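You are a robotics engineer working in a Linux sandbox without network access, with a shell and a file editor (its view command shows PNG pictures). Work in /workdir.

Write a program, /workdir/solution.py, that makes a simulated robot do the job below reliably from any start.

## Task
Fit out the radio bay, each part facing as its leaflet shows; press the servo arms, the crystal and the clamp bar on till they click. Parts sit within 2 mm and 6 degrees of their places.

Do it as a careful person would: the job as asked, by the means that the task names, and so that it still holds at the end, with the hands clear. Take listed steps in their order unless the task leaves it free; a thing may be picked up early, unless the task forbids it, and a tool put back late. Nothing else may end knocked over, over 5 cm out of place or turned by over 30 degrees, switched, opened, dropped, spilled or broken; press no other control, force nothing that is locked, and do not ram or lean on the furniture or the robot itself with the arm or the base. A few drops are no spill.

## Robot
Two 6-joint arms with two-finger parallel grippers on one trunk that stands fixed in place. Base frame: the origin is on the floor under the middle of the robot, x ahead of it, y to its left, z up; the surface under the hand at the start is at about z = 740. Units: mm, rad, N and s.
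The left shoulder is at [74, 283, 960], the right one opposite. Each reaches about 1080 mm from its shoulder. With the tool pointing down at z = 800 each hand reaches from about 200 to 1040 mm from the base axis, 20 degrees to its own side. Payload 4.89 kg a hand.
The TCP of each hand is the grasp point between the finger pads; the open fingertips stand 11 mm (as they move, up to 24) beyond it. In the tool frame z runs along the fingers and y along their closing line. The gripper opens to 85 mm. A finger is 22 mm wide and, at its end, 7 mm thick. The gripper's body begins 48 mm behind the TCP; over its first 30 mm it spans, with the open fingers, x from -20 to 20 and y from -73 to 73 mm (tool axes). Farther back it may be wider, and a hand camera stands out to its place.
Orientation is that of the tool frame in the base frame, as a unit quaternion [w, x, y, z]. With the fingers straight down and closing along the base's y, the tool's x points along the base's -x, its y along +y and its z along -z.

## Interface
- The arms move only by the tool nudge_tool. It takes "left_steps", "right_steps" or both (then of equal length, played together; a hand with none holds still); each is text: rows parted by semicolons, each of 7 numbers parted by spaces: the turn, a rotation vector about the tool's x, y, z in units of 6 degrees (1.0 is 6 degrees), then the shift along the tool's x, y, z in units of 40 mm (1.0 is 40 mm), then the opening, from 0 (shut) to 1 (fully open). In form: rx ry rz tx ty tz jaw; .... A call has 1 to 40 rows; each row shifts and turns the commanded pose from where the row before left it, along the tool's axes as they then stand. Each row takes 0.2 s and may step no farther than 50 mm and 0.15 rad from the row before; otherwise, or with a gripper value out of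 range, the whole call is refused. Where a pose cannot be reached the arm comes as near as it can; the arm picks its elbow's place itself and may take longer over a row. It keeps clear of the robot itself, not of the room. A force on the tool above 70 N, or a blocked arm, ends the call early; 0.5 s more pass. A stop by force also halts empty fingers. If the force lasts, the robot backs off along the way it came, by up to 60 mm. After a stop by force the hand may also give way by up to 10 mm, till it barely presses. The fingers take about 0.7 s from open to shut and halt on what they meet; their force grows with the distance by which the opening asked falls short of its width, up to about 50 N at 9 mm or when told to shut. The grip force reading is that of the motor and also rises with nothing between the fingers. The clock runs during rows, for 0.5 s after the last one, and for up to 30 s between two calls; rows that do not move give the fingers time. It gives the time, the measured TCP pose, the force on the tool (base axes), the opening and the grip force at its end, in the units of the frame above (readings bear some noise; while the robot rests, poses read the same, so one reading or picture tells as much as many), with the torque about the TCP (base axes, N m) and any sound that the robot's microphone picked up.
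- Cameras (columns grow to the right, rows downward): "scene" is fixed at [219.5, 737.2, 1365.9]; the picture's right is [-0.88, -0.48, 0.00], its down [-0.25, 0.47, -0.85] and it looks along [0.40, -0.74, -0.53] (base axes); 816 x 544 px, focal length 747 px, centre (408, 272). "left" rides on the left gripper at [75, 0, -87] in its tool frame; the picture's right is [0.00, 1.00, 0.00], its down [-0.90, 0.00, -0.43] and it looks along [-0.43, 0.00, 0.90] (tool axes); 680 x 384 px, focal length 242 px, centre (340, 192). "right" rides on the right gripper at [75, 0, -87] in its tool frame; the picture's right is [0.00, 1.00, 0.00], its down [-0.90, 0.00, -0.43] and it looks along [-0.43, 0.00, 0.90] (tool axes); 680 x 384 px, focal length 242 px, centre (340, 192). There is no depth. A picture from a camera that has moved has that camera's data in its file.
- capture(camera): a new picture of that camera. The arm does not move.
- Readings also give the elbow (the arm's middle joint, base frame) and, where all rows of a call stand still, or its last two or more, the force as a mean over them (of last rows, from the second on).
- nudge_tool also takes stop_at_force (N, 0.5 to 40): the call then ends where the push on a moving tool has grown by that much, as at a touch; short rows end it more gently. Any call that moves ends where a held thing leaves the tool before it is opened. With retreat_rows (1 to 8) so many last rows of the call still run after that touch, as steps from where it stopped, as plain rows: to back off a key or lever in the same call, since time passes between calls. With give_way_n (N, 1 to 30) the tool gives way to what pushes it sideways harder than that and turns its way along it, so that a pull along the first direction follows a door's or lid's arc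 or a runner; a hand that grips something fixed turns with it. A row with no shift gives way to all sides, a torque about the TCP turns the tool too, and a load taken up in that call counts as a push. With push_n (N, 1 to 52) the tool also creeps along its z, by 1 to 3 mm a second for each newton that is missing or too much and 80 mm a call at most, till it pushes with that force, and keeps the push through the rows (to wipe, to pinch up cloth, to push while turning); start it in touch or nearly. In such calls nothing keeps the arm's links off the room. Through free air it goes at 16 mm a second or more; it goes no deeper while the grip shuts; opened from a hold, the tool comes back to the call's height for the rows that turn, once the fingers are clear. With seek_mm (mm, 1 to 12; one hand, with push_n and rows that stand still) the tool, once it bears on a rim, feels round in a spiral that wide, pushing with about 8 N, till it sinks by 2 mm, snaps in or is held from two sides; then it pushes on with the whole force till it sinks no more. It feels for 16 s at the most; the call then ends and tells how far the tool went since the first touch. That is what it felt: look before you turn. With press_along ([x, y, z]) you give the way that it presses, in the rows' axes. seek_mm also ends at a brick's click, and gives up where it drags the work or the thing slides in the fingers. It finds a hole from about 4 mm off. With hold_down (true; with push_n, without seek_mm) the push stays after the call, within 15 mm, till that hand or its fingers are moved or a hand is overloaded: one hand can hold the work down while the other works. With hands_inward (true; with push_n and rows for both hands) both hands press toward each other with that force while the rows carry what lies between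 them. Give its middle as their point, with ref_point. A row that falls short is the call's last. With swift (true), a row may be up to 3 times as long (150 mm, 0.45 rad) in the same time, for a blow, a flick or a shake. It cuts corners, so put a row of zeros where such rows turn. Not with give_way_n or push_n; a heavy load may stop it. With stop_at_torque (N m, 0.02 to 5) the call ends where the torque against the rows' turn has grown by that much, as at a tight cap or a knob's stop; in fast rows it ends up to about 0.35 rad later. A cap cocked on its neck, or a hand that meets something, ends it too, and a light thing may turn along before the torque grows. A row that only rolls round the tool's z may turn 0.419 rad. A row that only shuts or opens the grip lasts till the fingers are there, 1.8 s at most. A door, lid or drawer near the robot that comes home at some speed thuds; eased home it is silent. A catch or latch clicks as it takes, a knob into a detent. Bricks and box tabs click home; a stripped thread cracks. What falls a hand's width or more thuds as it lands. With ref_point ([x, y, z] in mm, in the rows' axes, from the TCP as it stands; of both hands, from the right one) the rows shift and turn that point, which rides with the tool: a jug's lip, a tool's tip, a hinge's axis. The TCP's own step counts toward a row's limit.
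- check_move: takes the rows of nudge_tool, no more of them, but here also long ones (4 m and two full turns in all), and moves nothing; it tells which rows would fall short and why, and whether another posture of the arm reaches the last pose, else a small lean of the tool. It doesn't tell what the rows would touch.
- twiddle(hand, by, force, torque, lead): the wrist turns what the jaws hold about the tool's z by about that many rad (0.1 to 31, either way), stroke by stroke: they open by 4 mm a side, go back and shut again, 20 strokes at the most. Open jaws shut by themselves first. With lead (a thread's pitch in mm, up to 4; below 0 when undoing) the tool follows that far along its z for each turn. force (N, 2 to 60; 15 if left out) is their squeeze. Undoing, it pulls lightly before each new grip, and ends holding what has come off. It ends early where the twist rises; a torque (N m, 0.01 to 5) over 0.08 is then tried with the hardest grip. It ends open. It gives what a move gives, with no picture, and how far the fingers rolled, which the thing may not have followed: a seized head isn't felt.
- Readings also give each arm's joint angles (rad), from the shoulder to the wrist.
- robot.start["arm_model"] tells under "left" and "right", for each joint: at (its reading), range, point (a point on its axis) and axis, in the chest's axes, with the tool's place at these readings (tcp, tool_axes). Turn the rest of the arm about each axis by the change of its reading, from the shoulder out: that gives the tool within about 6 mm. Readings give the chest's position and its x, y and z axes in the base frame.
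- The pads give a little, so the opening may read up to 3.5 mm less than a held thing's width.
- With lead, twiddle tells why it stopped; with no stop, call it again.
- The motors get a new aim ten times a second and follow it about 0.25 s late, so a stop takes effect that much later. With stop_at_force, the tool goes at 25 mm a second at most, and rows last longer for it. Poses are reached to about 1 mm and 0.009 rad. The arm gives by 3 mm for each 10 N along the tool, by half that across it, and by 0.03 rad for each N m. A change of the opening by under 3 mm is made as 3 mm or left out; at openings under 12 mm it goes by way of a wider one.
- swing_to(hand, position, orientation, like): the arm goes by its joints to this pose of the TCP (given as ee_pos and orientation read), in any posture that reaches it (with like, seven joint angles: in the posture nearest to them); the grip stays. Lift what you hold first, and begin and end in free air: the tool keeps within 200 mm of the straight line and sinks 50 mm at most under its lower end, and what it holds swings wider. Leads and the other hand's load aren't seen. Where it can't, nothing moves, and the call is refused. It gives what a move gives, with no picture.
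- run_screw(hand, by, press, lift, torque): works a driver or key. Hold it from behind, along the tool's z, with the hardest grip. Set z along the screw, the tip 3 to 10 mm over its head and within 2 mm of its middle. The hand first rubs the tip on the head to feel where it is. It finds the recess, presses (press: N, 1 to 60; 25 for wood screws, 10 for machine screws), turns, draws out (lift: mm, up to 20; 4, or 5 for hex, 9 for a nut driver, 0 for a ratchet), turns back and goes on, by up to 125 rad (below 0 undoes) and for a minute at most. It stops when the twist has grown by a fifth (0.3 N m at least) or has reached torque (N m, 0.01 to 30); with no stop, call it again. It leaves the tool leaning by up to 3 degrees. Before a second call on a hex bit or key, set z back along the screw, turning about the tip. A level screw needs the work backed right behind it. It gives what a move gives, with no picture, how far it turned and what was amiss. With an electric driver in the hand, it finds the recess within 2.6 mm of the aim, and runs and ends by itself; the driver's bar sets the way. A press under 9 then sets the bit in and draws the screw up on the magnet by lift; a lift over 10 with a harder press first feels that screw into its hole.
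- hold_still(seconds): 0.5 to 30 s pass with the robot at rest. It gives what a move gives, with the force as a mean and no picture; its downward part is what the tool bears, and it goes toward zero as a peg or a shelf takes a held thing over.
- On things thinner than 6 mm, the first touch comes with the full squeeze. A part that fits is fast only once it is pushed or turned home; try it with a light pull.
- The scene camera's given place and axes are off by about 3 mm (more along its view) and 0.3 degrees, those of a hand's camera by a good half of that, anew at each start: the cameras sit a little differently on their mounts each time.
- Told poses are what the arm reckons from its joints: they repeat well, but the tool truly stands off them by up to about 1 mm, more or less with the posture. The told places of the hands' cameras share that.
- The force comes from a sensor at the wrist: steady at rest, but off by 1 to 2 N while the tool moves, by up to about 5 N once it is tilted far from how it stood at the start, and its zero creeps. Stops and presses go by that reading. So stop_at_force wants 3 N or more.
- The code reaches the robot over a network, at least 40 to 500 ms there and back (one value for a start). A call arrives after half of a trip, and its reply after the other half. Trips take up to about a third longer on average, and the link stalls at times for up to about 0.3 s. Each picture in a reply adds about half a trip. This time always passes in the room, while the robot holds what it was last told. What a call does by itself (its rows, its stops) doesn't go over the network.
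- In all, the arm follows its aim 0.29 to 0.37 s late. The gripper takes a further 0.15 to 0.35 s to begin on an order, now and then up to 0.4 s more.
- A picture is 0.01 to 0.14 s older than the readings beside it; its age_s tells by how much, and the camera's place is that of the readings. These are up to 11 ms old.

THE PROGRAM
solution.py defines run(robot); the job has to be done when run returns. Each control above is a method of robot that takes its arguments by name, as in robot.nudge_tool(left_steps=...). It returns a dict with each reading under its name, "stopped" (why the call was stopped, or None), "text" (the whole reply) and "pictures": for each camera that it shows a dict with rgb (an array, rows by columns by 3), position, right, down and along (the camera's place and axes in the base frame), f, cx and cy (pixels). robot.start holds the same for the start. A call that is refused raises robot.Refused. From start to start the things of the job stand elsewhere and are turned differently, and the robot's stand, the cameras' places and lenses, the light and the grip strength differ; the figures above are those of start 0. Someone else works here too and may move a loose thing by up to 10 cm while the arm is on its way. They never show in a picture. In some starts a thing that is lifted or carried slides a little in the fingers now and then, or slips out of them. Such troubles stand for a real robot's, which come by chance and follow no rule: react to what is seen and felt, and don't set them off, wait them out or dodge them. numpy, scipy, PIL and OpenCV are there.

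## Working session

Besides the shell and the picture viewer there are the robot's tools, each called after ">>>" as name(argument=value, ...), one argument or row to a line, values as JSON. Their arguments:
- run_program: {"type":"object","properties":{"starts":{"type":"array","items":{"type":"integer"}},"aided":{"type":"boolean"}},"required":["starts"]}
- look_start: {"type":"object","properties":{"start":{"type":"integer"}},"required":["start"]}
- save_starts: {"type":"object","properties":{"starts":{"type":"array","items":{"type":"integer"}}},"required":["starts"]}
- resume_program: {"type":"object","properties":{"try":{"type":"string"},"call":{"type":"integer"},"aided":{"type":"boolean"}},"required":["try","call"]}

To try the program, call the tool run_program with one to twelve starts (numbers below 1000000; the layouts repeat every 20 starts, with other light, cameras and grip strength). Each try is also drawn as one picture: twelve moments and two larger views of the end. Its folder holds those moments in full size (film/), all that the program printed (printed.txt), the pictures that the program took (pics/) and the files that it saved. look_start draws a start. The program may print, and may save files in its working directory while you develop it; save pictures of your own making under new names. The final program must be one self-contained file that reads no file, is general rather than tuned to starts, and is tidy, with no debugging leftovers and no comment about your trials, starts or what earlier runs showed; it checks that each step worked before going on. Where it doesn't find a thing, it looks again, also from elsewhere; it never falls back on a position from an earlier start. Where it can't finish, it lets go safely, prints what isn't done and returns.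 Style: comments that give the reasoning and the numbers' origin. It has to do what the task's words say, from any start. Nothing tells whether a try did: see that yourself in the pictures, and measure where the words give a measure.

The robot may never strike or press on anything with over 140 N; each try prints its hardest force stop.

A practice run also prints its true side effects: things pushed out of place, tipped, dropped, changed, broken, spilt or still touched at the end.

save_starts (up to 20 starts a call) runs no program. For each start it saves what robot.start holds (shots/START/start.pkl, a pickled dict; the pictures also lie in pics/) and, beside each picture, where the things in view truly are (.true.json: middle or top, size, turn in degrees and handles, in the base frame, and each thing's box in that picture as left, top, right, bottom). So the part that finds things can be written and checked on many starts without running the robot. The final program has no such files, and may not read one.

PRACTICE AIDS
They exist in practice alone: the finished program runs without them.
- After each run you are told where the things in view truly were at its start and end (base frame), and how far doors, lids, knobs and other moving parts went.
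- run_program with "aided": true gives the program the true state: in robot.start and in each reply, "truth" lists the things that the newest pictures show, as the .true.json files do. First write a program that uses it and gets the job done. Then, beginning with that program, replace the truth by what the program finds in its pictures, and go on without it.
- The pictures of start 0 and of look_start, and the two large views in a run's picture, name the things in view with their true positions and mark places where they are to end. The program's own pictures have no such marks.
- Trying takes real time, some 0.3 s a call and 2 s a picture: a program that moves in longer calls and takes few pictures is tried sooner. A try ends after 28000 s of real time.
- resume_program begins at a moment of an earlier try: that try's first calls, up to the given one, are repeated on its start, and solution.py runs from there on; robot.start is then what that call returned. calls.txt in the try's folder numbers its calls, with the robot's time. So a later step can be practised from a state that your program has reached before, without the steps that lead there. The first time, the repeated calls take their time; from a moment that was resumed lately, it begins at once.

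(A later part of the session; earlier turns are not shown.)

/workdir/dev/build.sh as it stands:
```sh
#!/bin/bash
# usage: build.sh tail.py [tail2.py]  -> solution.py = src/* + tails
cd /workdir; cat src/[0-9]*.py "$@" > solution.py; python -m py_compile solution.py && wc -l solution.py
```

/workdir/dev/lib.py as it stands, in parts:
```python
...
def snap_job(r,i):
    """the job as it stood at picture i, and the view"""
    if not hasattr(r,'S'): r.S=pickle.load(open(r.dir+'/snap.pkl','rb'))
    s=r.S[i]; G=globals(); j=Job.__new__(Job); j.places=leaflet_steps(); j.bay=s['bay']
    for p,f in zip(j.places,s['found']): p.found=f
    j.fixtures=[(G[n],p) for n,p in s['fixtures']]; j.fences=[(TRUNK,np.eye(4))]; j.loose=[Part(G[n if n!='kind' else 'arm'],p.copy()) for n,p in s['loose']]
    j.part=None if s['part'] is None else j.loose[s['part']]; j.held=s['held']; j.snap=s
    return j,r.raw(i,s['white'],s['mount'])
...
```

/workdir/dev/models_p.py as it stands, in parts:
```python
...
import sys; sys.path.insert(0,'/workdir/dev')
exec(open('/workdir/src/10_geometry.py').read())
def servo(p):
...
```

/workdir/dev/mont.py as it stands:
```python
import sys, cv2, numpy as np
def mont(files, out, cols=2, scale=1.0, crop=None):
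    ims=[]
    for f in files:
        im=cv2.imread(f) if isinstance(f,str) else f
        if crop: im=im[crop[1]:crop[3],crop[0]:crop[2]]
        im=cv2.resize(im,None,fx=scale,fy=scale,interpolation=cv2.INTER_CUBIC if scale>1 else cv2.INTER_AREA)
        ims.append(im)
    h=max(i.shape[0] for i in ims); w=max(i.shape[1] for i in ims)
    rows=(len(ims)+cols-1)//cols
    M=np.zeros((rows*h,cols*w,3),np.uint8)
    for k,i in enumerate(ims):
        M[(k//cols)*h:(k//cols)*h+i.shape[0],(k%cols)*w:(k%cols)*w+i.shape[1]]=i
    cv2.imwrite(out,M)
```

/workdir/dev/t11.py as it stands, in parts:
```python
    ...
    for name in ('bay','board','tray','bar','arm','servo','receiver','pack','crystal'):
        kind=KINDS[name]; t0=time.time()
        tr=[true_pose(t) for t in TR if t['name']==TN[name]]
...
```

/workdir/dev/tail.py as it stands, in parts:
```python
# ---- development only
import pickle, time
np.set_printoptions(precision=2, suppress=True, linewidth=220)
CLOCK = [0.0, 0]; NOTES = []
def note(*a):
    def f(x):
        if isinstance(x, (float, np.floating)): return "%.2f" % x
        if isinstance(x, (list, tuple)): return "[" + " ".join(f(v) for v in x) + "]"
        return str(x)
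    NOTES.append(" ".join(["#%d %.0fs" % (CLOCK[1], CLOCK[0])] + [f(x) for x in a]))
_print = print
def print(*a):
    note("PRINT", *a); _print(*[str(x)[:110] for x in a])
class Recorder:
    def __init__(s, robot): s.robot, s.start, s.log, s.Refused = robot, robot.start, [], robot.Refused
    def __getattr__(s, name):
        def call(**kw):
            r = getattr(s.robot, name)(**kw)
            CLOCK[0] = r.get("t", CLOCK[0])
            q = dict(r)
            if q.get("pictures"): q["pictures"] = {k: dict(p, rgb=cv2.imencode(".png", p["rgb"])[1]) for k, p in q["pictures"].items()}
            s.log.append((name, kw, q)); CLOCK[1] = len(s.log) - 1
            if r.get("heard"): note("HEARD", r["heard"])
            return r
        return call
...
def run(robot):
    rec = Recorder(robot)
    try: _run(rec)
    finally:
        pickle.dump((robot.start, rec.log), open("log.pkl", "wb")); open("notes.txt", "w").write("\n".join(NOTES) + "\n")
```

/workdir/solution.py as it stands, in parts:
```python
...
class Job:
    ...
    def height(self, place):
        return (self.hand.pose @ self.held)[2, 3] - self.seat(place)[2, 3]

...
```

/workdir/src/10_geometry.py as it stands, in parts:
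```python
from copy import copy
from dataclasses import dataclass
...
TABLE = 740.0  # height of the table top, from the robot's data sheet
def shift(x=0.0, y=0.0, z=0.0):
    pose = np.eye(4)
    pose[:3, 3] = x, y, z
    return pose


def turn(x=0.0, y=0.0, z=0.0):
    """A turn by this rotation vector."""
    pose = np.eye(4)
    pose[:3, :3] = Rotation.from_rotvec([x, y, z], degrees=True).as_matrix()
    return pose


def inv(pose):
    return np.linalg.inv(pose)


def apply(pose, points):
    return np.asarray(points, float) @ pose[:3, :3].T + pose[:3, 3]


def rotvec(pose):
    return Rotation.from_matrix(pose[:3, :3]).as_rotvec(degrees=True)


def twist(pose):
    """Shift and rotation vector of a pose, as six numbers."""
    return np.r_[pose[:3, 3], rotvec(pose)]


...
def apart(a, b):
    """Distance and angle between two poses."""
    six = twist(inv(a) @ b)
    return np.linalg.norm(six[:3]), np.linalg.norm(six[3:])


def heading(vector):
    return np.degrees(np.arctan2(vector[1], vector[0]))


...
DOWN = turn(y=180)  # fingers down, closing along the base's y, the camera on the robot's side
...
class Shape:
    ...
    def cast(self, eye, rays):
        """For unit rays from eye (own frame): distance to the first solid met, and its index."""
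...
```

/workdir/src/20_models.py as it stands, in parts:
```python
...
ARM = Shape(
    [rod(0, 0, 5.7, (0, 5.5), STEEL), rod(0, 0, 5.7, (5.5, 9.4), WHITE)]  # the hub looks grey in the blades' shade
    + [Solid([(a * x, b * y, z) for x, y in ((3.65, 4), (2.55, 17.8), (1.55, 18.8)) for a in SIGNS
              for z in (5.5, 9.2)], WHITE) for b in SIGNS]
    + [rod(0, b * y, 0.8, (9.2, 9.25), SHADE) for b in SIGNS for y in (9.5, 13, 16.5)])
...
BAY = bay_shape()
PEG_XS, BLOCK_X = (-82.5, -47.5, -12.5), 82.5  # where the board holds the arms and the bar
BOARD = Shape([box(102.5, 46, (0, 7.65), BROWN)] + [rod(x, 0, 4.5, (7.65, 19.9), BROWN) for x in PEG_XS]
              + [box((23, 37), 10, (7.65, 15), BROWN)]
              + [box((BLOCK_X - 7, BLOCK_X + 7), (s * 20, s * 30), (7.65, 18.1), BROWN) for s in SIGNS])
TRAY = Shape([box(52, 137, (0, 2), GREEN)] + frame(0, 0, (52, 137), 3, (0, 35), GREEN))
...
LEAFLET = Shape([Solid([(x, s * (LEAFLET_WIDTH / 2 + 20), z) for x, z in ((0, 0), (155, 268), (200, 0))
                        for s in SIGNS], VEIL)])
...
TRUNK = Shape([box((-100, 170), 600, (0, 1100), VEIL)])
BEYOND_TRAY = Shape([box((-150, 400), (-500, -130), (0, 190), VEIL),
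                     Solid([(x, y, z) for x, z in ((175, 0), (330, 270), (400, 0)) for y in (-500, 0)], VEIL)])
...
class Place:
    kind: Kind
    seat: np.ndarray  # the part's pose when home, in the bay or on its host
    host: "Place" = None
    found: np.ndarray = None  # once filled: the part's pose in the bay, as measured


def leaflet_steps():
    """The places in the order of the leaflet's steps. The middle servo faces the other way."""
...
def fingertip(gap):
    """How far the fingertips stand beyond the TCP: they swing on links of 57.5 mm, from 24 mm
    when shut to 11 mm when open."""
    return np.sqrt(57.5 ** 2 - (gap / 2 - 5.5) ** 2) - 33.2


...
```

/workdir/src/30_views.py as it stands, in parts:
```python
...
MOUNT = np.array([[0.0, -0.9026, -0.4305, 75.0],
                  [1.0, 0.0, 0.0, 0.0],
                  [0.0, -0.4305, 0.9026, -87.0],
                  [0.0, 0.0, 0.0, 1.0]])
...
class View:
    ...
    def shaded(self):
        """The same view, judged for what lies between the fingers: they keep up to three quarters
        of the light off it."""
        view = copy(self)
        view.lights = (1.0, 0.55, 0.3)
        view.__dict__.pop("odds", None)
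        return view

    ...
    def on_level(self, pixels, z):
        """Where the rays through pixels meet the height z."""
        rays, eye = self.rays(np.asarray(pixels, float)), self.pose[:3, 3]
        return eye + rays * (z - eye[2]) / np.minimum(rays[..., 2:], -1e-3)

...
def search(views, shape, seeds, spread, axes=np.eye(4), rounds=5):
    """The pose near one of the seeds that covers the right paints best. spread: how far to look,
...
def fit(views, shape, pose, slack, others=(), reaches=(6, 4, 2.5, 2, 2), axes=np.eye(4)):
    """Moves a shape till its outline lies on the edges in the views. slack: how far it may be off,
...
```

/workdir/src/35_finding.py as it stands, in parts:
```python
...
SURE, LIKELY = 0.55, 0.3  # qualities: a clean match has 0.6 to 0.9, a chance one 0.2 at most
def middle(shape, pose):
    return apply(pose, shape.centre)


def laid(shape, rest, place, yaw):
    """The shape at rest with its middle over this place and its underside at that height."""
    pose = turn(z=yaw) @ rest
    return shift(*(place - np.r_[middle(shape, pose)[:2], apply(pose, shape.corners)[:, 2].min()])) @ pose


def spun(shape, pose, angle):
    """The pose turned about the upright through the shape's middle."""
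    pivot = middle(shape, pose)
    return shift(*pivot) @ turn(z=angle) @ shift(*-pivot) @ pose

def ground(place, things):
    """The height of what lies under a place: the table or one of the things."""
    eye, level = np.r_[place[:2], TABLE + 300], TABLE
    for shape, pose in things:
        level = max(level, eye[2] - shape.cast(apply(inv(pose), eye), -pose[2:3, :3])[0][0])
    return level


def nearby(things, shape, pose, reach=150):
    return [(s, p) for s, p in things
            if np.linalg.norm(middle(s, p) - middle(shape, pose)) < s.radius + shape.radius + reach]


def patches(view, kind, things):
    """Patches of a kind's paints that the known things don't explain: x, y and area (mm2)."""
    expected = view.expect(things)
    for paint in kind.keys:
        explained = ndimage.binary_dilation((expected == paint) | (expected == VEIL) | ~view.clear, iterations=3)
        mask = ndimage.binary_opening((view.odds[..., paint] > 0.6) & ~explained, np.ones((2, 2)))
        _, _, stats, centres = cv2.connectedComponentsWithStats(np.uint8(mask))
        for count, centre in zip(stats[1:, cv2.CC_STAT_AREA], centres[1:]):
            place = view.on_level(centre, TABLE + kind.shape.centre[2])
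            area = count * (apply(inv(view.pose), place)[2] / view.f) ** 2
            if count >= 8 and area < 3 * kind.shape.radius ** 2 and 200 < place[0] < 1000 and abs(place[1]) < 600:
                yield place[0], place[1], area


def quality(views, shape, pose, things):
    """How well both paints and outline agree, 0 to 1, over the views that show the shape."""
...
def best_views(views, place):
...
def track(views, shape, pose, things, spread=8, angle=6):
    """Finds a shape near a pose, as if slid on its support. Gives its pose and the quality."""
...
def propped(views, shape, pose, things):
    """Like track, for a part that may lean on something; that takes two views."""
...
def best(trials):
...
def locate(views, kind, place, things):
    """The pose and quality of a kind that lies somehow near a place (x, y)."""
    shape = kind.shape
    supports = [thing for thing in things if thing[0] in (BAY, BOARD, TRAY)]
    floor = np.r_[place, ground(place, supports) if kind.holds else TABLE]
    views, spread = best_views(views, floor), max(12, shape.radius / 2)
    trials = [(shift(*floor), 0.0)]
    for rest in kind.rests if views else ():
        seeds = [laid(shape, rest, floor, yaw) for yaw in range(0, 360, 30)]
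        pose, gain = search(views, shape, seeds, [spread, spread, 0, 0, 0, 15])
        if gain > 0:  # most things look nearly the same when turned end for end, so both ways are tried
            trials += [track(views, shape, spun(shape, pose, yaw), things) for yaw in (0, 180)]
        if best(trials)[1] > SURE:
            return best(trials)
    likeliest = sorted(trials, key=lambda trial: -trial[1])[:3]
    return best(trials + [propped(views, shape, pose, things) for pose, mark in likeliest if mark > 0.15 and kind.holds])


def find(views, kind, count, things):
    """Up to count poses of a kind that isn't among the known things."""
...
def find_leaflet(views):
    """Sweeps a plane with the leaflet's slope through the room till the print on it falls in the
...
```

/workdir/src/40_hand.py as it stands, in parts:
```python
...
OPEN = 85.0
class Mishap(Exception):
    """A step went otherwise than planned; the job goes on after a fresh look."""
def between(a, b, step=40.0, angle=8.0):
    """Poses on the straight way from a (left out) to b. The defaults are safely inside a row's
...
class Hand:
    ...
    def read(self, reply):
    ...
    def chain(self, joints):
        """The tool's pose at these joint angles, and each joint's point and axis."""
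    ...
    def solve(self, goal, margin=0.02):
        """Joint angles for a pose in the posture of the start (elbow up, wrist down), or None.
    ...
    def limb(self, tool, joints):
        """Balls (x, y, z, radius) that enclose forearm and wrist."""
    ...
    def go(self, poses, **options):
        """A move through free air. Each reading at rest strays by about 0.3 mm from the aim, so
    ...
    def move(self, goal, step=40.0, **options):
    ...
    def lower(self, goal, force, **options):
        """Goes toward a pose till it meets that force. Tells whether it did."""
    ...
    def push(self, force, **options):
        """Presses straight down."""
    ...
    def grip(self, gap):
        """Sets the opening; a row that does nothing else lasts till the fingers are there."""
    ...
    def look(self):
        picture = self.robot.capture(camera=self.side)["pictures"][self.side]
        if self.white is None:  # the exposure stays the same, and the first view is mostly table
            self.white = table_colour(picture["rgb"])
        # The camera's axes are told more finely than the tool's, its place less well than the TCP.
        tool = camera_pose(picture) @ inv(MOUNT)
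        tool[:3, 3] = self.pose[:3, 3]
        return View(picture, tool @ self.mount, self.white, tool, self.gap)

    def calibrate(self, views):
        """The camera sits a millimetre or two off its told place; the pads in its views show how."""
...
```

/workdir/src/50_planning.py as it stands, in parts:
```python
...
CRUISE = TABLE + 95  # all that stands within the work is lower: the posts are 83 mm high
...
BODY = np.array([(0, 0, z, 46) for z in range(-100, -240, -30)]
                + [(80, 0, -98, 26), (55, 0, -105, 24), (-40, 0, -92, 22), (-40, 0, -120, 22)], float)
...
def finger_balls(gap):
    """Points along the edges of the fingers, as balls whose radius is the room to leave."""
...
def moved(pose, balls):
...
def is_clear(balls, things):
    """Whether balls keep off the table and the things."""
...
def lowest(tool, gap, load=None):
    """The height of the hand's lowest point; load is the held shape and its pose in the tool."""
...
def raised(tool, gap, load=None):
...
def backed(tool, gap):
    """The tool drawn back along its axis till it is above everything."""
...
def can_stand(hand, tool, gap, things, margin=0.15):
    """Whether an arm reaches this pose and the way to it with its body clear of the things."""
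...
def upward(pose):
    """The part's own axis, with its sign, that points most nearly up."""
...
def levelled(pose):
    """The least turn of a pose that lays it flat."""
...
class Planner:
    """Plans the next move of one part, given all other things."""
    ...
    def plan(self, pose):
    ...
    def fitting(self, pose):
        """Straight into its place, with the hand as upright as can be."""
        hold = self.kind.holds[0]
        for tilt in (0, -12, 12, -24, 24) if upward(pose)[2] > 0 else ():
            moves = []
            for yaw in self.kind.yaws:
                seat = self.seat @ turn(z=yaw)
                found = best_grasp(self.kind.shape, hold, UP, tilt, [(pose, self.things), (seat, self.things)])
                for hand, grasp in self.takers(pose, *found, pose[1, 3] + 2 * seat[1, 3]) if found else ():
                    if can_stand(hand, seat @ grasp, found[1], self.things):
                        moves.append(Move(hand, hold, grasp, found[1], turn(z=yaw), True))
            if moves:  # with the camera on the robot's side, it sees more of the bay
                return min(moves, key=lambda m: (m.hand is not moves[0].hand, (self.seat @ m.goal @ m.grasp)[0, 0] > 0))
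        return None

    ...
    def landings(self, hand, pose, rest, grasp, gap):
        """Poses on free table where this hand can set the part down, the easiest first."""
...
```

```bash
cd /workdir && cp -r src dev/src_012 && cat > src/60_job.py <<'E'


# ------------------------------------------------------------------------------------------------
# The job
# ------------------------------------------------------------------------------------------------

# Where each hand looks from: x, y to its own side, z, lean toward the leaflet, yaw. The first
# three see the whole table and stay high enough over a leaflet that isn't found yet; the others
# look from elsewhere, and closer, for what is still missing.
STATIONS = [(470, 205, 985, 0, 0), (730, 205, 985, 0, 0), (560, 150, 1000, 35, 0)]
MORE_STATIONS = [(340, 300, 930, 0, 0), (560, 330, 930, 0, -40), (800, 300, 930, 0, -70), (780, 40, 960, 0, 0),
                 (600, 0, 930, 0, 40), (400, 40, 930, 0, 0)]
ATTEMPTS = 8  # for each place


@dataclass(eq=False)
class Part:
    kind: Kind
    pose: np.ndarray


class Job:
    def __init__(self, robot):
        self.hands = [Hand(robot, "left"), Hand(robot, "right")]
        self.places = leaflet_steps()
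        self.bay = None
        self.fixtures, self.fences, self.loose = [], [(TRUNK, np.eye(4))], []
        self.hand = None  # the one at work; the other is parked
        self.part = self.move = None  # what it carries, and by which plan
        self.gripped = self.held = None  # that part's pose in the tool: as it was taken, and now

    # ---- What is known

    def things(self, but=None):
        things = self.fixtures + [(p.kind.shape, p.pose) for p in self.loose if p is not but]
        if self.bay is not None:
            things += [(p.kind.shape, self.bay @ p.found) for p in self.places if p.found is not None and p is not but]
            things += [(BAY, self.bay)] if but is not BAY else []
        return things

    def scene(self, view, but):
        """The things that a view may show besides one, with the carried part where it now is."""
        if self.part:
            self.part.pose = view.tool @ self.held
        return self.things(but)

    def seat(self, place):
        return self.bay @ (place.host.found @ place.seat if place.host else place.seat)

    def offset(self, place, pose):
        """Shift and turn of a part from its seat."""
        return min((twist(inv(self.seat(place) @ turn(z=yaw)) @ pose) for yaw in place.kind.yaws), key=lambda six: abs(six[5]))

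    def load(self):
        return (self.part.kind.shape, self.held) if self.part else None

    def planner(self, part, place):
        return Planner(self.hands, part.kind, self.seat(place), self.things(part) + self.fences)

    # ---- Getting about

    def use(self, hand):
        """Parks the other arm, high up at its own side."""
        for other in self.hands:
            park = shift(450, 450 * other.sign, 1050) @ DOWN
            if other is not hand and apart(other.aim, park)[0] > 20:
                self.travel(other, park)
        self.hand = hand

    def route(self, hand, poses):
        """Straight legs through these poses, above everything. The hand turns as its joints would,
        so that the wrist never runs into the end of its range."""
        path, gap, things = [], max(hand.jaw, hand.gap), self.things(self.part) + self.fences
        for a, b in zip(poses, poses[1:]):
            first, last = hand.solve(a, -0.02), hand.solve(b)
            if first is None or last is None:
                return None
            count = int(max(apart(a, b)[0] / 40, np.degrees(np.abs(last - first).max()) / 7)) + 1
            for share in np.arange(1, count) / count:
                pose = hand.chain(first + share * (last - first))[0]
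                pose[:3, 3] = a[:3, 3] + share * (b[:3, 3] - a[:3, 3])
                path.append(raised(pose, gap, self.load()))
            path.append(b)
        balls = np.vstack([finger_balls(round(gap)), BODY])
        for pose in path:
            joints = hand.solve(pose, -0.02)
            if joints is None or not is_clear(np.vstack([moved(pose, balls), hand.limb(pose, joints)]), things):
                return None
        return path

    def travel(self, hand, goal):
        """Up, and over to a pose that is above everything. If something is in the way, the hand
        goes round it on the robot's side, or higher."""
        start = raised(hand.aim, max(hand.jaw, hand.gap), self.load())
        for rise, limit in product((0, 70), (np.inf, 700, 600, 500)):
            corners = [shift(min(0, limit - pose[0, 3]), 0, rise) @ pose for pose in (start, goal)]
            path = self.route(hand, [start, *corners, goal])
            if path:
                path = [hand.aim, start, *path]
                return hand.go([pose for a, b in zip(path, path[1:]) if max(apart(a, b)) > 0.01 for pose in between(a, b, 48)])
        raise Mishap("there is no clear way for the %s hand" % hand.side)

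    # ---- Looking

    def survey(self, stations):
        """Looks over the table with both hands and finds everything anew."""
        self.bay, self.loose, views = None, [], []
        del self.fixtures[1:]  # only the leaflet stands high enough to be in the way
        for hand in sorted(self.hands, key=lambda hand: hand is not self.hand):
            self.use(hand)
            hand.jaw, own = OPEN, []
            for x, y, z, lean, yaw in stations:
                station = shift(x, 35 + y * hand.sign, z) @ turn(z=yaw * hand.sign) @ turn(y=-lean) @ DOWN
                if can_stand(hand, station, OPEN, self.things() + self.fences):
                    self.travel(hand, station)
                    own.append(hand.look())
            if hand.mount is MOUNT:
                hand.calibrate(own)
            views += own
        self.fixtures = [(LEAFLET, find_leaflet([view for view in views if view.pose[0, 3] > 430]))]
        self.bay = next(iter(find(views, bay_kind, 1, self.things())), None)
        if self.bay is None:
            raise Mishap("the bay isn't found")
        for pose in find(views, tray_kind, 1, self.things()):
            self.fixtures.append((TRAY, pose))
            self.fences[1:] = [(BEYOND_TRAY, shift(*pose[:3, 3]))]
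        for pose in find(views, board_kind, 1, self.things()):
            self.read_board(views, pose)
        for kind in (bar, servo, receiver, pack, crystal, arm):
            count = sum(p.kind is kind and p.found is None for p in self.places) - sum(p.kind is kind for p in self.loose)
            self.loose += [Part(kind, pose) for pose in find(views, kind, count, self.things())]

    def read_board(self, views, pose):
        """The board looks the same end for end; the arms on its pegs and the bar tell how it lies."""
        homes = [(arm, shift(x, 0, 19.9)) for x in PEG_XS] + [(bar, shift(BLOCK_X, 0, 18.1))]
        trials = []
        for board in (pose, pose @ turn(z=180)):
            things = self.things() + [(BOARD, board)]
            found = [(kind, *track(views, kind.shape, board @ home, things, 4, 4)) for kind, home in homes]
            trials.append(((board, found), sum(mark for _, _, mark in found)))
        board, found = best(trials)[0]
        self.fixtures.append((BOARD, board))
        self.loose += [Part(kind, at) for kind, at, mark in found if mark > 0.2]

    def sight_part(self, part, views):
        """Corrects a loose part's pose by close views. Tells whether it is about where it was."""
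        shape, things, was = part.kind.shape, self.things(part), part.pose
        pose, mark = track(views, shape, was, things)
        turned = track(views, shape, spun(shape, pose, 180), things)
        trials = [(pose, mark), (turned[0], turned[1] - 0.05)]  # a new reading has to be clearly better
        if best(trials)[1] < SURE:
            other = locate(views, part.kind, middle(shape, was)[:2], things)
            trials += [(other[0], other[1] - 0.15), propped(views, shape, pose, things)]
        part.pose = best(trials)[0]
        note("sight", part.kind.name, [t[1] for t in trials], twist(inv(was) @ part.pose))
        if quality(views[-1:], shape, part.pose, things) < LIKELY:
            raise Mishap("the %s isn't where it was" % part.kind.name)
        distance, angle = apart(was, part.pose)
        return distance < 8 and angle < 12

    def sight_bay(self, view):
        """Corrects the bay's pose by a view. Tells how far it was off."""
        was = self.bay
        flat = shift(*was[:2, 3], TABLE) @ turn(z=heading(was[:3, 0]))
        trials = []
        for guess in (flat, search([view], BAY, [flat], [110, 110, 0, 0, 0, 25], rounds=6)[0]):
            if not trials or max(apart(guess, flat)) > 4:
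                self.bay = guess
                trials.append(track([view], BAY, guess, self.scene(view, BAY), 4, 2))
        self.bay, mark = best(trials)
        if mark < LIKELY:
            self.bay = was
            raise Mishap("the bay isn't where it was")
        # Its height and tilt are left a little free too: they take up the arm's own error.
        self.bay, _ = fit([view], BAY, self.bay, [2, 2, 2, 0.3, 0.3, 1], self.scene(view, BAY), (4, 2.5, 2, 2))
        note("bay", [t[1] for t in trials], twist(inv(was) @ self.bay))
        return np.linalg.norm(apply(self.bay, BAY.corners) - apply(was, BAY.corners), axis=1).max()

    def sight_held(self, view, lifted=True):
        """Corrects the pose of the part in the fingers. One view can't tell a shift along the pads
        from one in height. But while the part still stands, its height is known, and once it is
        lifted, it slides downward only. An arm can also roll on its round hub, by up to 13 degrees,
        where a blade meets the pad."""
        self.check_grip()
        kind, view = self.part.kind, view.shaded()
        pose, things = view.tool @ self.gripped, self.things(self.part)
        slack = [0.3, 0.4, 2.5, 0.3, 0.6] if lifted else [1.0, 0.4, 0.2, 0.3, 0.7]
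        guesses = [pose] + [shift(z=-z) @ pose for z in (3, 6, 9) if lifted and z < kind.shape.high[2] / 2]
        guesses += [spun(kind.shape, pose, roll) for roll in (-9, 9) if kind is arm]
        trials = []
        for guess in guesses:
            found, _ = fit([view], kind.shape, guess, slack + [4 if kind is arm else 0.4], things, (4, 2.5, 2, 2), levelled(view.tool))
            trials.append((found, quality([view], kind.shape, found, things) - 0.03 * bool(trials)))
        self.held = inv(view.tool) @ best(trials)[0]
        note("held", [t[1] for t in trials], middle(kind.shape, self.held) - middle(kind.shape, self.gripped), rotvec(self.held @ inv(self.gripped)))

    def sight_work(self, place):
        """Measures the carried part, the bay and the part's host in one picture, so that the errors
        of camera and arm cancel. Tells how far the bay was off."""
        view = self.hand.look()
        self.sight_held(view)
        off, host = self.sight_bay(view), place.host
        if host:  # it has nearly a millimetre of play in its own place
            pose, _ = fit([view], host.kind.shape, self.bay @ host.found, [0.7, 0.7, 0, 0, 0, 0.7], self.scene(view, host), (4, 2.5, 2, 2))
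            host.found = inv(self.bay) @ pose
        return off

    def inspect(self, part, place):
        """Measures a part that was left in a place. Tells whether it sits and faces as it should,
        by the task's limits and what the measuring can be off."""
        self.hand.grip(60)
        view, shape = self.hand.look(), part.kind.shape
        home = inv(self.bay) @ part.pose
        self.sight_bay(view)
        things = self.things(part)
        part.pose, _ = fit([view], shape, self.bay @ home, [1, 1, 0.7, 1, 1, 4], things, (5, 3, 2, 2))
        marks = [quality([view], shape, spun(shape, part.pose, yaw), things) for yaw in (0, 180)]
        off = self.offset(place, part.pose)
        note("place", part.kind.name, marks, off)
        facing = marks[0] > marks[1] or len(part.kind.yaws) > 1
        return marks[0] > LIKELY and facing and np.linalg.norm(off[:3]) < 2.3 and np.linalg.norm(off[3:]) < 5

    # ---- Handling

    def holds(self, width):
        """The pads give by up to 3.5 mm."""
        return -3.5 < self.hand.gap - width < 1.5

    def check_grip(self):
        if not self.holds(self.move.hold.width):
            raise Mishap("the %s has slipped" % self.part.kind.name)

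    def take(self, part, place):
        """Looks at a part from above everything and again from close by, since it may have been
        moved meanwhile, and lifts it."""
        for _ in range(4):
            self.move = move = self.planner(part, place).plan(part.pose)
            if move is None:
                raise Mishap("there is no way to take the %s" % part.kind.name)
            hand = move.hand
            note("plan", part.kind.name, hand.side, move.final, move.gap, part.pose[:3, 3], (part.pose @ move.grasp)[:3, 2], move.goal[:3, 3])
            self.use(hand)
            hand.jaw = move.gap
            self.travel(hand, backed(part.pose @ move.grasp, move.gap))
            views = [hand.look()]
            if self.sight_part(part, views):
                hand.move(part.pose @ move.grasp @ shift(z=-35), stop_at_force=8)
                if self.sight_part(part, views + [hand.look()]):
                    break
        else:
            raise Mishap("the %s doesn't stay put" % part.kind.name)
        tool = part.pose @ move.grasp
        hand.go(between(hand.aim, tool @ shift(z=-28)) + [tool], stop_at_force=6)
        hand.grip(0)
        if not self.holds(move.hold.width):
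            hand.grip(max(move.gap, hand.gap + 6))
            raise Mishap("the fingers have missed the %s" % part.kind.name)
        self.part, self.held = part, inv(hand.pose) @ part.pose
        self.held[1, 3] = inv(move.grasp)[1, 3]  # the fingers have centred it
        if move.final:
            self.gripped = self.held
            self.sight_held(hand.look(), lifted=False)
            self.gripped = self.held
        hand.move(shift(z=15) @ hand.aim, step=8)
        self.check_grip()

    def back_off(self):
        self.hand.move(backed(self.hand.pose @ shift(z=-30), self.hand.jaw))

    def let_go(self, pose):
        self.hand.grip(max(self.move.gap - 2, self.hand.gap + 4))
        self.part.pose, self.part = pose, None
        self.back_off()

    def set_down(self, goal):
        """The last stretch goes by feel, as the part may have slid."""
        hand, tool = self.hand, goal @ inv(self.held)
        self.travel(hand, raised(tool, hand.gap, self.load()))
        hand.move(shift(z=15) @ tool, stop_at_force=8)
        hand.lower(shift(z=-5) @ tool, 4)
        self.let_go(goal)

    def tool_over(self, place, height):
        return shift(z=height) @ self.seat(place) @ self.move.goal @ inv(self.held)

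    def hover(self, place):
        """Brings the part just over the rim of its place, by a look from above everything and one
        from close by."""
        hand, entry = self.hand, place.kind.entry
        for _ in range(4):
            self.travel(hand, raised(self.tool_over(place, entry + 6), hand.gap, self.load()))
            if self.sight_work(place) < 12:
                hand.move(self.tool_over(place, entry + 6), stop_at_force=6)
                if self.sight_work(place) < 5:
                    return hand.move(self.tool_over(place, entry + 3), stop_at_force=6)
        raise Mishap("the bay doesn't stay put")

    def is_in(self, place):
        """Whether the carried part is well past the rim. Short of its click it rests 1 to 2 mm high."""
        self.sight_work(place)
        off = self.offset(place, self.hand.pose @ self.held)
        note("in?", off, self.hand.force)
        return off[2] < max(3.0, place.kind.entry / 2) and np.linalg.norm(off[:2]) < 3

    def insert(self, place, snaps):
        """Lowers the part into its place, giving way to the chamfers; on the rim it feels round."""
        hand = self.hand
        for _ in range(3):
            self.hover(place)
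            touched = hand.lower(self.tool_over(place, -2), 10, give_way_n=2)
            if hand.snaps > snaps or self.is_in(place):
                return
            if touched:
                hand.push(10, seek_mm=4)
                if hand.snaps > snaps or self.is_in(place):
                    return
            hand.move(shift(z=place.kind.entry + 3) @ hand.pose)
        raise Mishap("the %s doesn't go in" % place.kind.name)

    def straighten(self, place):
        """Once an arm has clicked, it can't be turned any more, so its turn is put right before."""
        for _ in range(3):
            pose = self.hand.pose @ self.held
            yaw = self.offset(place, pose)[5]
            if abs(yaw) < 1.5:
                return
            self.hand.move(spun(ARM, pose, -yaw) @ inv(self.held))
            self.sight_work(place)
        raise Mishap("the servo arm can't be set straight")

    def press(self, forces, snaps):
        """Presses harder and harder till a click is heard."""
        for force in forces:
            if self.hand.snaps == snaps:
                self.hand.push(force)
                note("pushed", force, self.hand.force, self.hand.pose[2, 3], self.hand.snaps > snaps)

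    def thumb(self, part, snaps):
        """Presses on a part's top with the shut fingertips, which can bear the full force."""
        hand = self.hand
        hand.grip(0)
        top = apply(part.pose, [0, 0, part.kind.shape.high[2]])
        tips = shift(*top - hand.aim[:3, 3]) @ hand.aim @ shift(z=-fingertip(0))
        hand.move(shift(z=6) @ tips, stop_at_force=6)
        hand.lower(shift(z=-3) @ tips, 5)
        self.press((20, 30, 40, 52), snaps)
        self.back_off()

    def install(self, place):
        hand, part, kind, snaps = self.hand, self.part, place.kind, self.hand.snaps
        good = False
        try:
            self.insert(place, snaps)
            if kind is arm and hand.snaps == snaps:
                self.straighten(place)
            if kind.clicks:  # held, it can't turn or tip; beyond some 25 N it would slide in the pads
                self.press((12, 17, 22), snaps)
            self.let_go(self.seat(place) @ self.move.goal)
            good = self.inspect(part, place)
            if kind.clicks and hand.snaps == snaps and good:
                self.thumb(part, snaps)
                good = self.inspect(part, place)
        finally:  # what has clicked stays: pulling at it would lift what it sits on
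            if hand.snaps > snaps if kind.clicks else good:
                place.found = inv(self.bay) @ (part.pose if good else self.seat(place))
                place.checked = good
                self.loose.remove(part)
        if place.found is None:
            raise Mishap("the %s isn't home" % kind.name)

    def fill(self, place):
        """Moves a part, by way of the table if it has to be turned or handed over, into a place."""
        parts = [part for part in self.loose if part.kind is place.kind]
        if not parts:
            raise Mishap("no %s is found" % place.kind.name)
        moves = [self.planner(part, place).plan(part.pose) for part in parts]
        part = max(zip(parts, moves), key=lambda pair: (pair[1] is not None, bool(pair[1] and pair[1].final)))[0]
        for _ in range(6):
            self.take(part, place)
            if self.move.final:
                return self.install(place)
            self.set_down(self.move.goal)
        raise Mishap("the %s can't be brought upright" % place.kind.name)

    def recover(self, place):
        """Frees the hand after a mishap: what it still holds goes down on free table, or failing
        that, on what is under it."""
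        hand = self.hand
        if self.part and hand.gap > 3 and place.found is None:
            with suppress(Mishap):
                pose = hand.pose @ self.held
                for goal in self.planner(self.part, place).landings(hand, pose, levelled(pose), inv(self.held), self.move.gap):
                    return self.set_down(goal)
            if self.part and hand.gap > 3:
                hand.lower(shift(z=TABLE - lowest(hand.pose, hand.gap, self.load())) @ hand.pose, 4)
        with suppress(Mishap):
            if self.part:
                self.let_go(self.part.pose)
            elif lowest(hand.pose, hand.gap) < CRUISE - 5:
                self.back_off()

    def work(self):
        fresh = False
        for place in self.places:
            for attempt in range(ATTEMPTS):
                try:
                    if not fresh:
                        self.survey(STATIONS + (MORE_STATIONS if attempt > 1 else []))
                        note("survey", [(p.kind.name, p.pose[:3, 3].round().tolist(), upward(p.pose).tolist()) for p in self.loose])
                    fresh = True
                    self.fill(place)
                except Mishap as mishap:
                    print("Trouble with a %s: %s." % (place.kind.name, mishap))
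                    self.recover(place)
                    fresh = False
                if place.found is not None:
                    break
            else:
                return


def run(robot):
    job = Job(robot)
    job.work()
    with suppress(Mishap):
        job.use(None)
    missing = [place.kind.name for place in job.places if not place.checked]
    print("Not done: " + ", ".join(missing) if missing else "The radio bay is fitted out.")
E
python - <<'E'
def sub(f,a,b):
    s=open(f).read(); assert a in s,(f,a); open(f,'w').write(s.replace(a,b))
sub('src/10_geometry.py','from copy import copy','from contextlib import suppress\nfrom copy import copy')
sub('src/20_models.py','as measured\n','as measured\n    checked: bool = False  # whether that part was seen to sit right\n')
sub('src/50_planning.py','''            if moves:  # with the camera on the robot's side, it sees more of the bay
                return min(moves, key=lambda m: (m.hand is not moves[0].hand, (self.seat @ m.goal @ m.grasp)[0, 0] > 0))''',
'''            if moves:  # with the camera on the robot's side, it sees more of the bay; then the least turn
                return min(moves, key=lambda m: (m.hand is not moves[0].hand, (self.seat @ m.goal @ m.grasp)[0, 0] > 0,
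                                                 apart(pose, self.seat @ m.goal)[1]))''')
sub('src/35_finding.py','''        for count, centre in zip(stats[1:, cv2.CC_STAT_AREA], centres[1:]):
            place = view.on_level(centre, TABLE + kind.shape.centre[2])
''','''        # A patch is taken to lie on what its ray meets: the table or a known thing.
        floors = np.maximum(view.pose[2, 3] + np.minimum(view.rays(centres)[:, 2], -1e-3) * view.cast(centres, things)[0], TABLE)
        for count, centre, floor in zip(stats[1:, cv2.CC_STAT_AREA], centres[1:], floors[1:]):
            place = view.on_level(centre, floor + kind.shape.centre[2])
''')
sub('src/35_finding.py','''    supports = [thing for thing in things if thing[0] in (BAY, BOARD, TRAY)]
    floor = np.r_[place, ground(place, supports) if kind.holds else TABLE]
    views, spread = best_views(views, floor), max(12, shape.radius / 2)
    trials = [(shift(*floor), 0.0)]
    for rest in kind.rests if views else ():
        seeds = [laid(shape, rest, floor, yaw) for yaw in range(0, 360, 30)]
''','''    views, spread = best_views(views, np.r_[place, TABLE]), max(12, shape.radius / 2)
    trials = [(shift(*place, TABLE), 0.0)]
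    for floor, rest in product(floors(place, things) if kind.holds else [TABLE], kind.rests if views else ()):
        seeds = [laid(shape, rest, np.r_[place, floor], yaw) for yaw in range(0, 360, 30)]
''')
s=open('src/35_finding.py').read()
a=s.index('def ground('); b=s.index('def nearby(')
s=s[:a]+'''def floors(place, things):
    """The heights that a part near a place (x, y) may lie at, the most widespread first."""
    grid = np.array([(x, y, -300.0) for x in range(-12, 13, 3) for y in range(-12, 13, 3)])
    eye, rays = np.r_[place, TABLE + 300], grid / np.linalg.norm(grid, axis=1, keepdims=True)
    levels = np.full(len(rays), TABLE)
    for shape, pose in things:
        levels = np.maximum(levels, eye[2] + rays[:, 2] * shape.cast(apply(inv(pose), eye), rays @ pose[:3, :3])[0])
    found = []
    while len(levels) >= 8 and len(found) < 3:
        alike = np.abs(levels[:, None] - levels) < 1.5
        group = alike[alike.sum(1).argmax()]
        found += [np.median(levels[group])] * (group.sum() >= 8)
        levels = levels[~group]
    return found


'''+s[b:]
s=s.replace('''        floors = np.maximum(view.pose[2, 3]''','''        levels = np.maximum(view.pose[2, 3]''').replace('for count, centre, floor in zip(stats[1:, cv2.CC_STAT_AREA], centres[1:], floors[1:]):','for count, centre, level in zip(stats[1:, cv2.CC_STAT_AREA], centres[1:], levels[1:]):').replace('view.on_level(centre, floor + kind','view.on_level(centre, level + kind')
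s=s.replace("found += [np.median(levels[group])] * (group.sum() >= 8)","if group.sum() >= 8:\n            found.append(np.median(levels[group]))")
open('src/35_finding.py','w').write(s)
sub('src/40_hand.py','''        picture = self.robot.capture(camera=self.side)["pictures"][self.side]
''','''        reply = self.robot.capture(camera=self.side)
        self.snaps += "snap" in str(reply.get("heard"))
        picture = reply["pictures"][self.side]
''')
sub('dev/t11.py','kind=KINDS[name]','kind=dict(bay=bay_kind,board=board_kind,tray=tray_kind,bar=bar,arm=arm,servo=servo,receiver=receiver,pack=pack,crystal=crystal)[name]')
E
dev/build.sh dev/tail.py && dev/both.sh dev/t11.py | cut -c1-170
```

```text
1558 solution.py
100 |bay 0.79 |board 0.57(0,180) |tray 0.63 |bar 0.80 |arm 0.53 0.53 0.57 |servo 0.62 0.62 0.58 |receiver 0.76 |pack 0.90 |crystal 0.64 11s
101 |bay 0.84 |board 0.67(1,179) |tray 0.46(4,0) |bar 0.63 |arm 0.52 0.50 0.41(2,5) |servo 0.65 0.60 0.57 |receiver 0.77 |pack 0.77 |crystal 0.66 8s
102 |bay 0.85 |board 0.71(1,180) |tray 0.60 |bar 0.84 |arm 0.61 0.61 0.63 |servo 0.74 0.74 0.72 |receiver 0.79 |pack 0.88 |crystal 0.84 24s
103 |bay 0.78 |board 0.68(0,180) |tray 0.61 |bar 0.82 |arm 0.62 0.61 0.60 |servo 0.77 0.73 0.67 |receiver 0.64 |pack 0.76 |crystal 0.66 9s
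rt4 |bay 0.75 |board 0.68(0,180) |tray 0.64(5,0) |bar 0.89 |arm 0.34(1,6) 0.36(1,7) 0.40(2,7) |servo 0.69 0.68 0.66 |receiver 0.82 |pack 0.80 |crystal 0.82 9s
105 |bay 0.83 |board 0.70(0,180) |tray 0.55(5,0) |bar 0.77 |arm 0.54 0.54 0.54 |servo 0.79 0.78 0.77 |receiver 0.75 |pack 0.89 |crystal 0.81 10s
106 |bay 0.87 |board 0.69(1,180) |tray 0.77 |bar 0.91 |arm 0.61 0.62 0.61 |servo 0.82 0.80 0.76 |receiver 0.78 |pack 0.92 |crystal 0.86 22s
107 |bay 0.73 |board 0.61(0,180) |tray 0.55(6,0) |bar 0.89 |arm 0.63 0.57 0.55 |servo 0.58 0.57 0.48 |receiver 0.71 |pack 0.77 |crystal 0.66 42s
108 |bay 0.87 |board 0.76(1,180) |tray 0.50 |bar 0.94 |arm 0.60 0.57 0.62 |servo 0.81 0.80 0.74 |receiver 0.83 |pack 0.95 |crystal 0.77 10s
109 |bay 0.83 |board 0.71 |tray 0.63 |bar 0.92 |arm 0.52 0.52 0.52 |servo 0.64 0.63 0.60 |receiver 0.76 |pack 0.87 |crystal 0.49(8,78) 15s
110 |bay 0.80 |board 0.69 |tray 0.56 |bar 0.91 |arm 0.64 0.59 0.62 |servo 0.66 0.63 0.62 |receiver 0.69 |pack 0.88 |crystal 0.83 11s
111 |bay 0.86 |board 0.70 |tray 0.59 |bar 0.94 |arm 0.62 0.64 0.64 |servo 0.79 0.72 0.78 |receiver 0.81 |pack 0.95 |crystal 0.85 10s
112 |bay 0.87 |board 0.67(0,180) |tray 0.55 |bar 0.79 |arm 0.45 0.42 0.38 |servo 0.81 0.78 0.73 |receiver 0.69 |pack 0.91 |crystal 0.68 8s
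113 |bay 0.84 |board 0.70(0,180) |tray 0.48 |bar 0.94 |arm 0.63 0.58 0.53 |servo 0.73 0.67 0.65 |receiver 0.77 |pack 0.94 |crystal 0.86 9s
114 |bay 0.77 |board 0.70(1,179) |tray 0.63 |bar 0.88 |arm 0.65 0.66 0.62 |servo 0.71 0.75 0.71 |receiver 0.77 |pack 0.95 |crystal 0.80 9s
115 |bay 0.74 |board 0.68 |tray 0.64 |bar 0.87 |arm 0.65 0.58 0.58 |servo 0.75 0.72 0.68 |receiver 0.65 |pack 0.84 |crystal 0.73 15s
116 |bay 0.85 |board 0.69 |tray 0.65 |bar 0.94 |arm 0.61 0.59 0.59 |servo 0.75 0.72 0.71 |receiver 0.79 |pack 0.88 |crystal 0.84 11s
117 |bay 0.85 |board 0.69(0,180) |tray 0.59 |bar 0.81 |arm 0.57 0.58 0.60 |servo 0.76 0.75 0.74 |receiver 0.81 |pack 0.93 |crystal 0.77 10s
118 |bay 0.79 |board 0.67 |tray 0.61 |bar 0.59 |arm 0.28 0.34 0.35 |servo 0.69 0.59 0.57 |receiver 0.68 |pack 0.82 |crystal 0.69 8s
119 |bay 0.87 |board 0.72(2,180) |tray 0.48(5,0) |bar 0.93 |arm 0.59 0.57 0.58 |servo 0.74 0.72 0.70 |receiver 0.74 |pack 0.90 |crystal 0.83 8s
```

```bash
cd /workdir && python - <<'E'
s=open('dev/tail.py').read()
s=s.replace('''            r = getattr(s.robot, name)(**kw)
''','''            r = getattr(s.robot, name)(**kw)
            if name == "capture" and JOB: SNAP[len(s.log)] = snapshot(JOB[0], sys._getframe(2).f_code.co_name)
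''').replace("import pickle, time","import pickle, time, sys")
s=s.replace("class Recorder:",'''JOB, SNAP = [], {}
NAMES_ = {id(v): k for k, v in list(globals().items()) if isinstance(v, (Shape, Kind))}
def snapshot(j, by):
    m = j.move
    return dict(by=by, bay=j.bay, found=[p.found for p in j.places], loose=[(NAMES_[id(p.kind)], p.pose.copy()) for p in j.loose],
        fixtures=[(NAMES_[id(a)], b) for a, b in j.fixtures], part=j.loose.index(j.part) if j.part in j.loose else None,
        held=None if j.held is None else j.held.copy(), gripped=j.gripped,
        move=m and dict(grasp=m.grasp, gap=m.gap, goal=m.goal, final=m.final, width=m.hold.width), mount=j.hand.mount, white=j.hand.white)
_init = Job.__init__
def _hook(s, robot): _init(s, robot); JOB.append(s)
Job.__init__ = _hook
class Recorder:''')
s=s.replace('''open("notes.txt", "w")''','''pickle.dump(SNAP, open("snap.pkl", "wb")); open("notes.txt", "w")''')
s=s.replace("_print(*[str(x)[:110] for x in a])","_print('#%d' % CLOCK[1], *[str(x)[:100] for x in a])")
open('dev/tail.py','w').write(s)
E
sed -i "s/j.held=s\['held'\];/j.held=s['held']; j.gripped=s.get('gripped');/" dev/lib.py; dev/build.sh dev/tail.py
```

```text
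1570 solution.py
```

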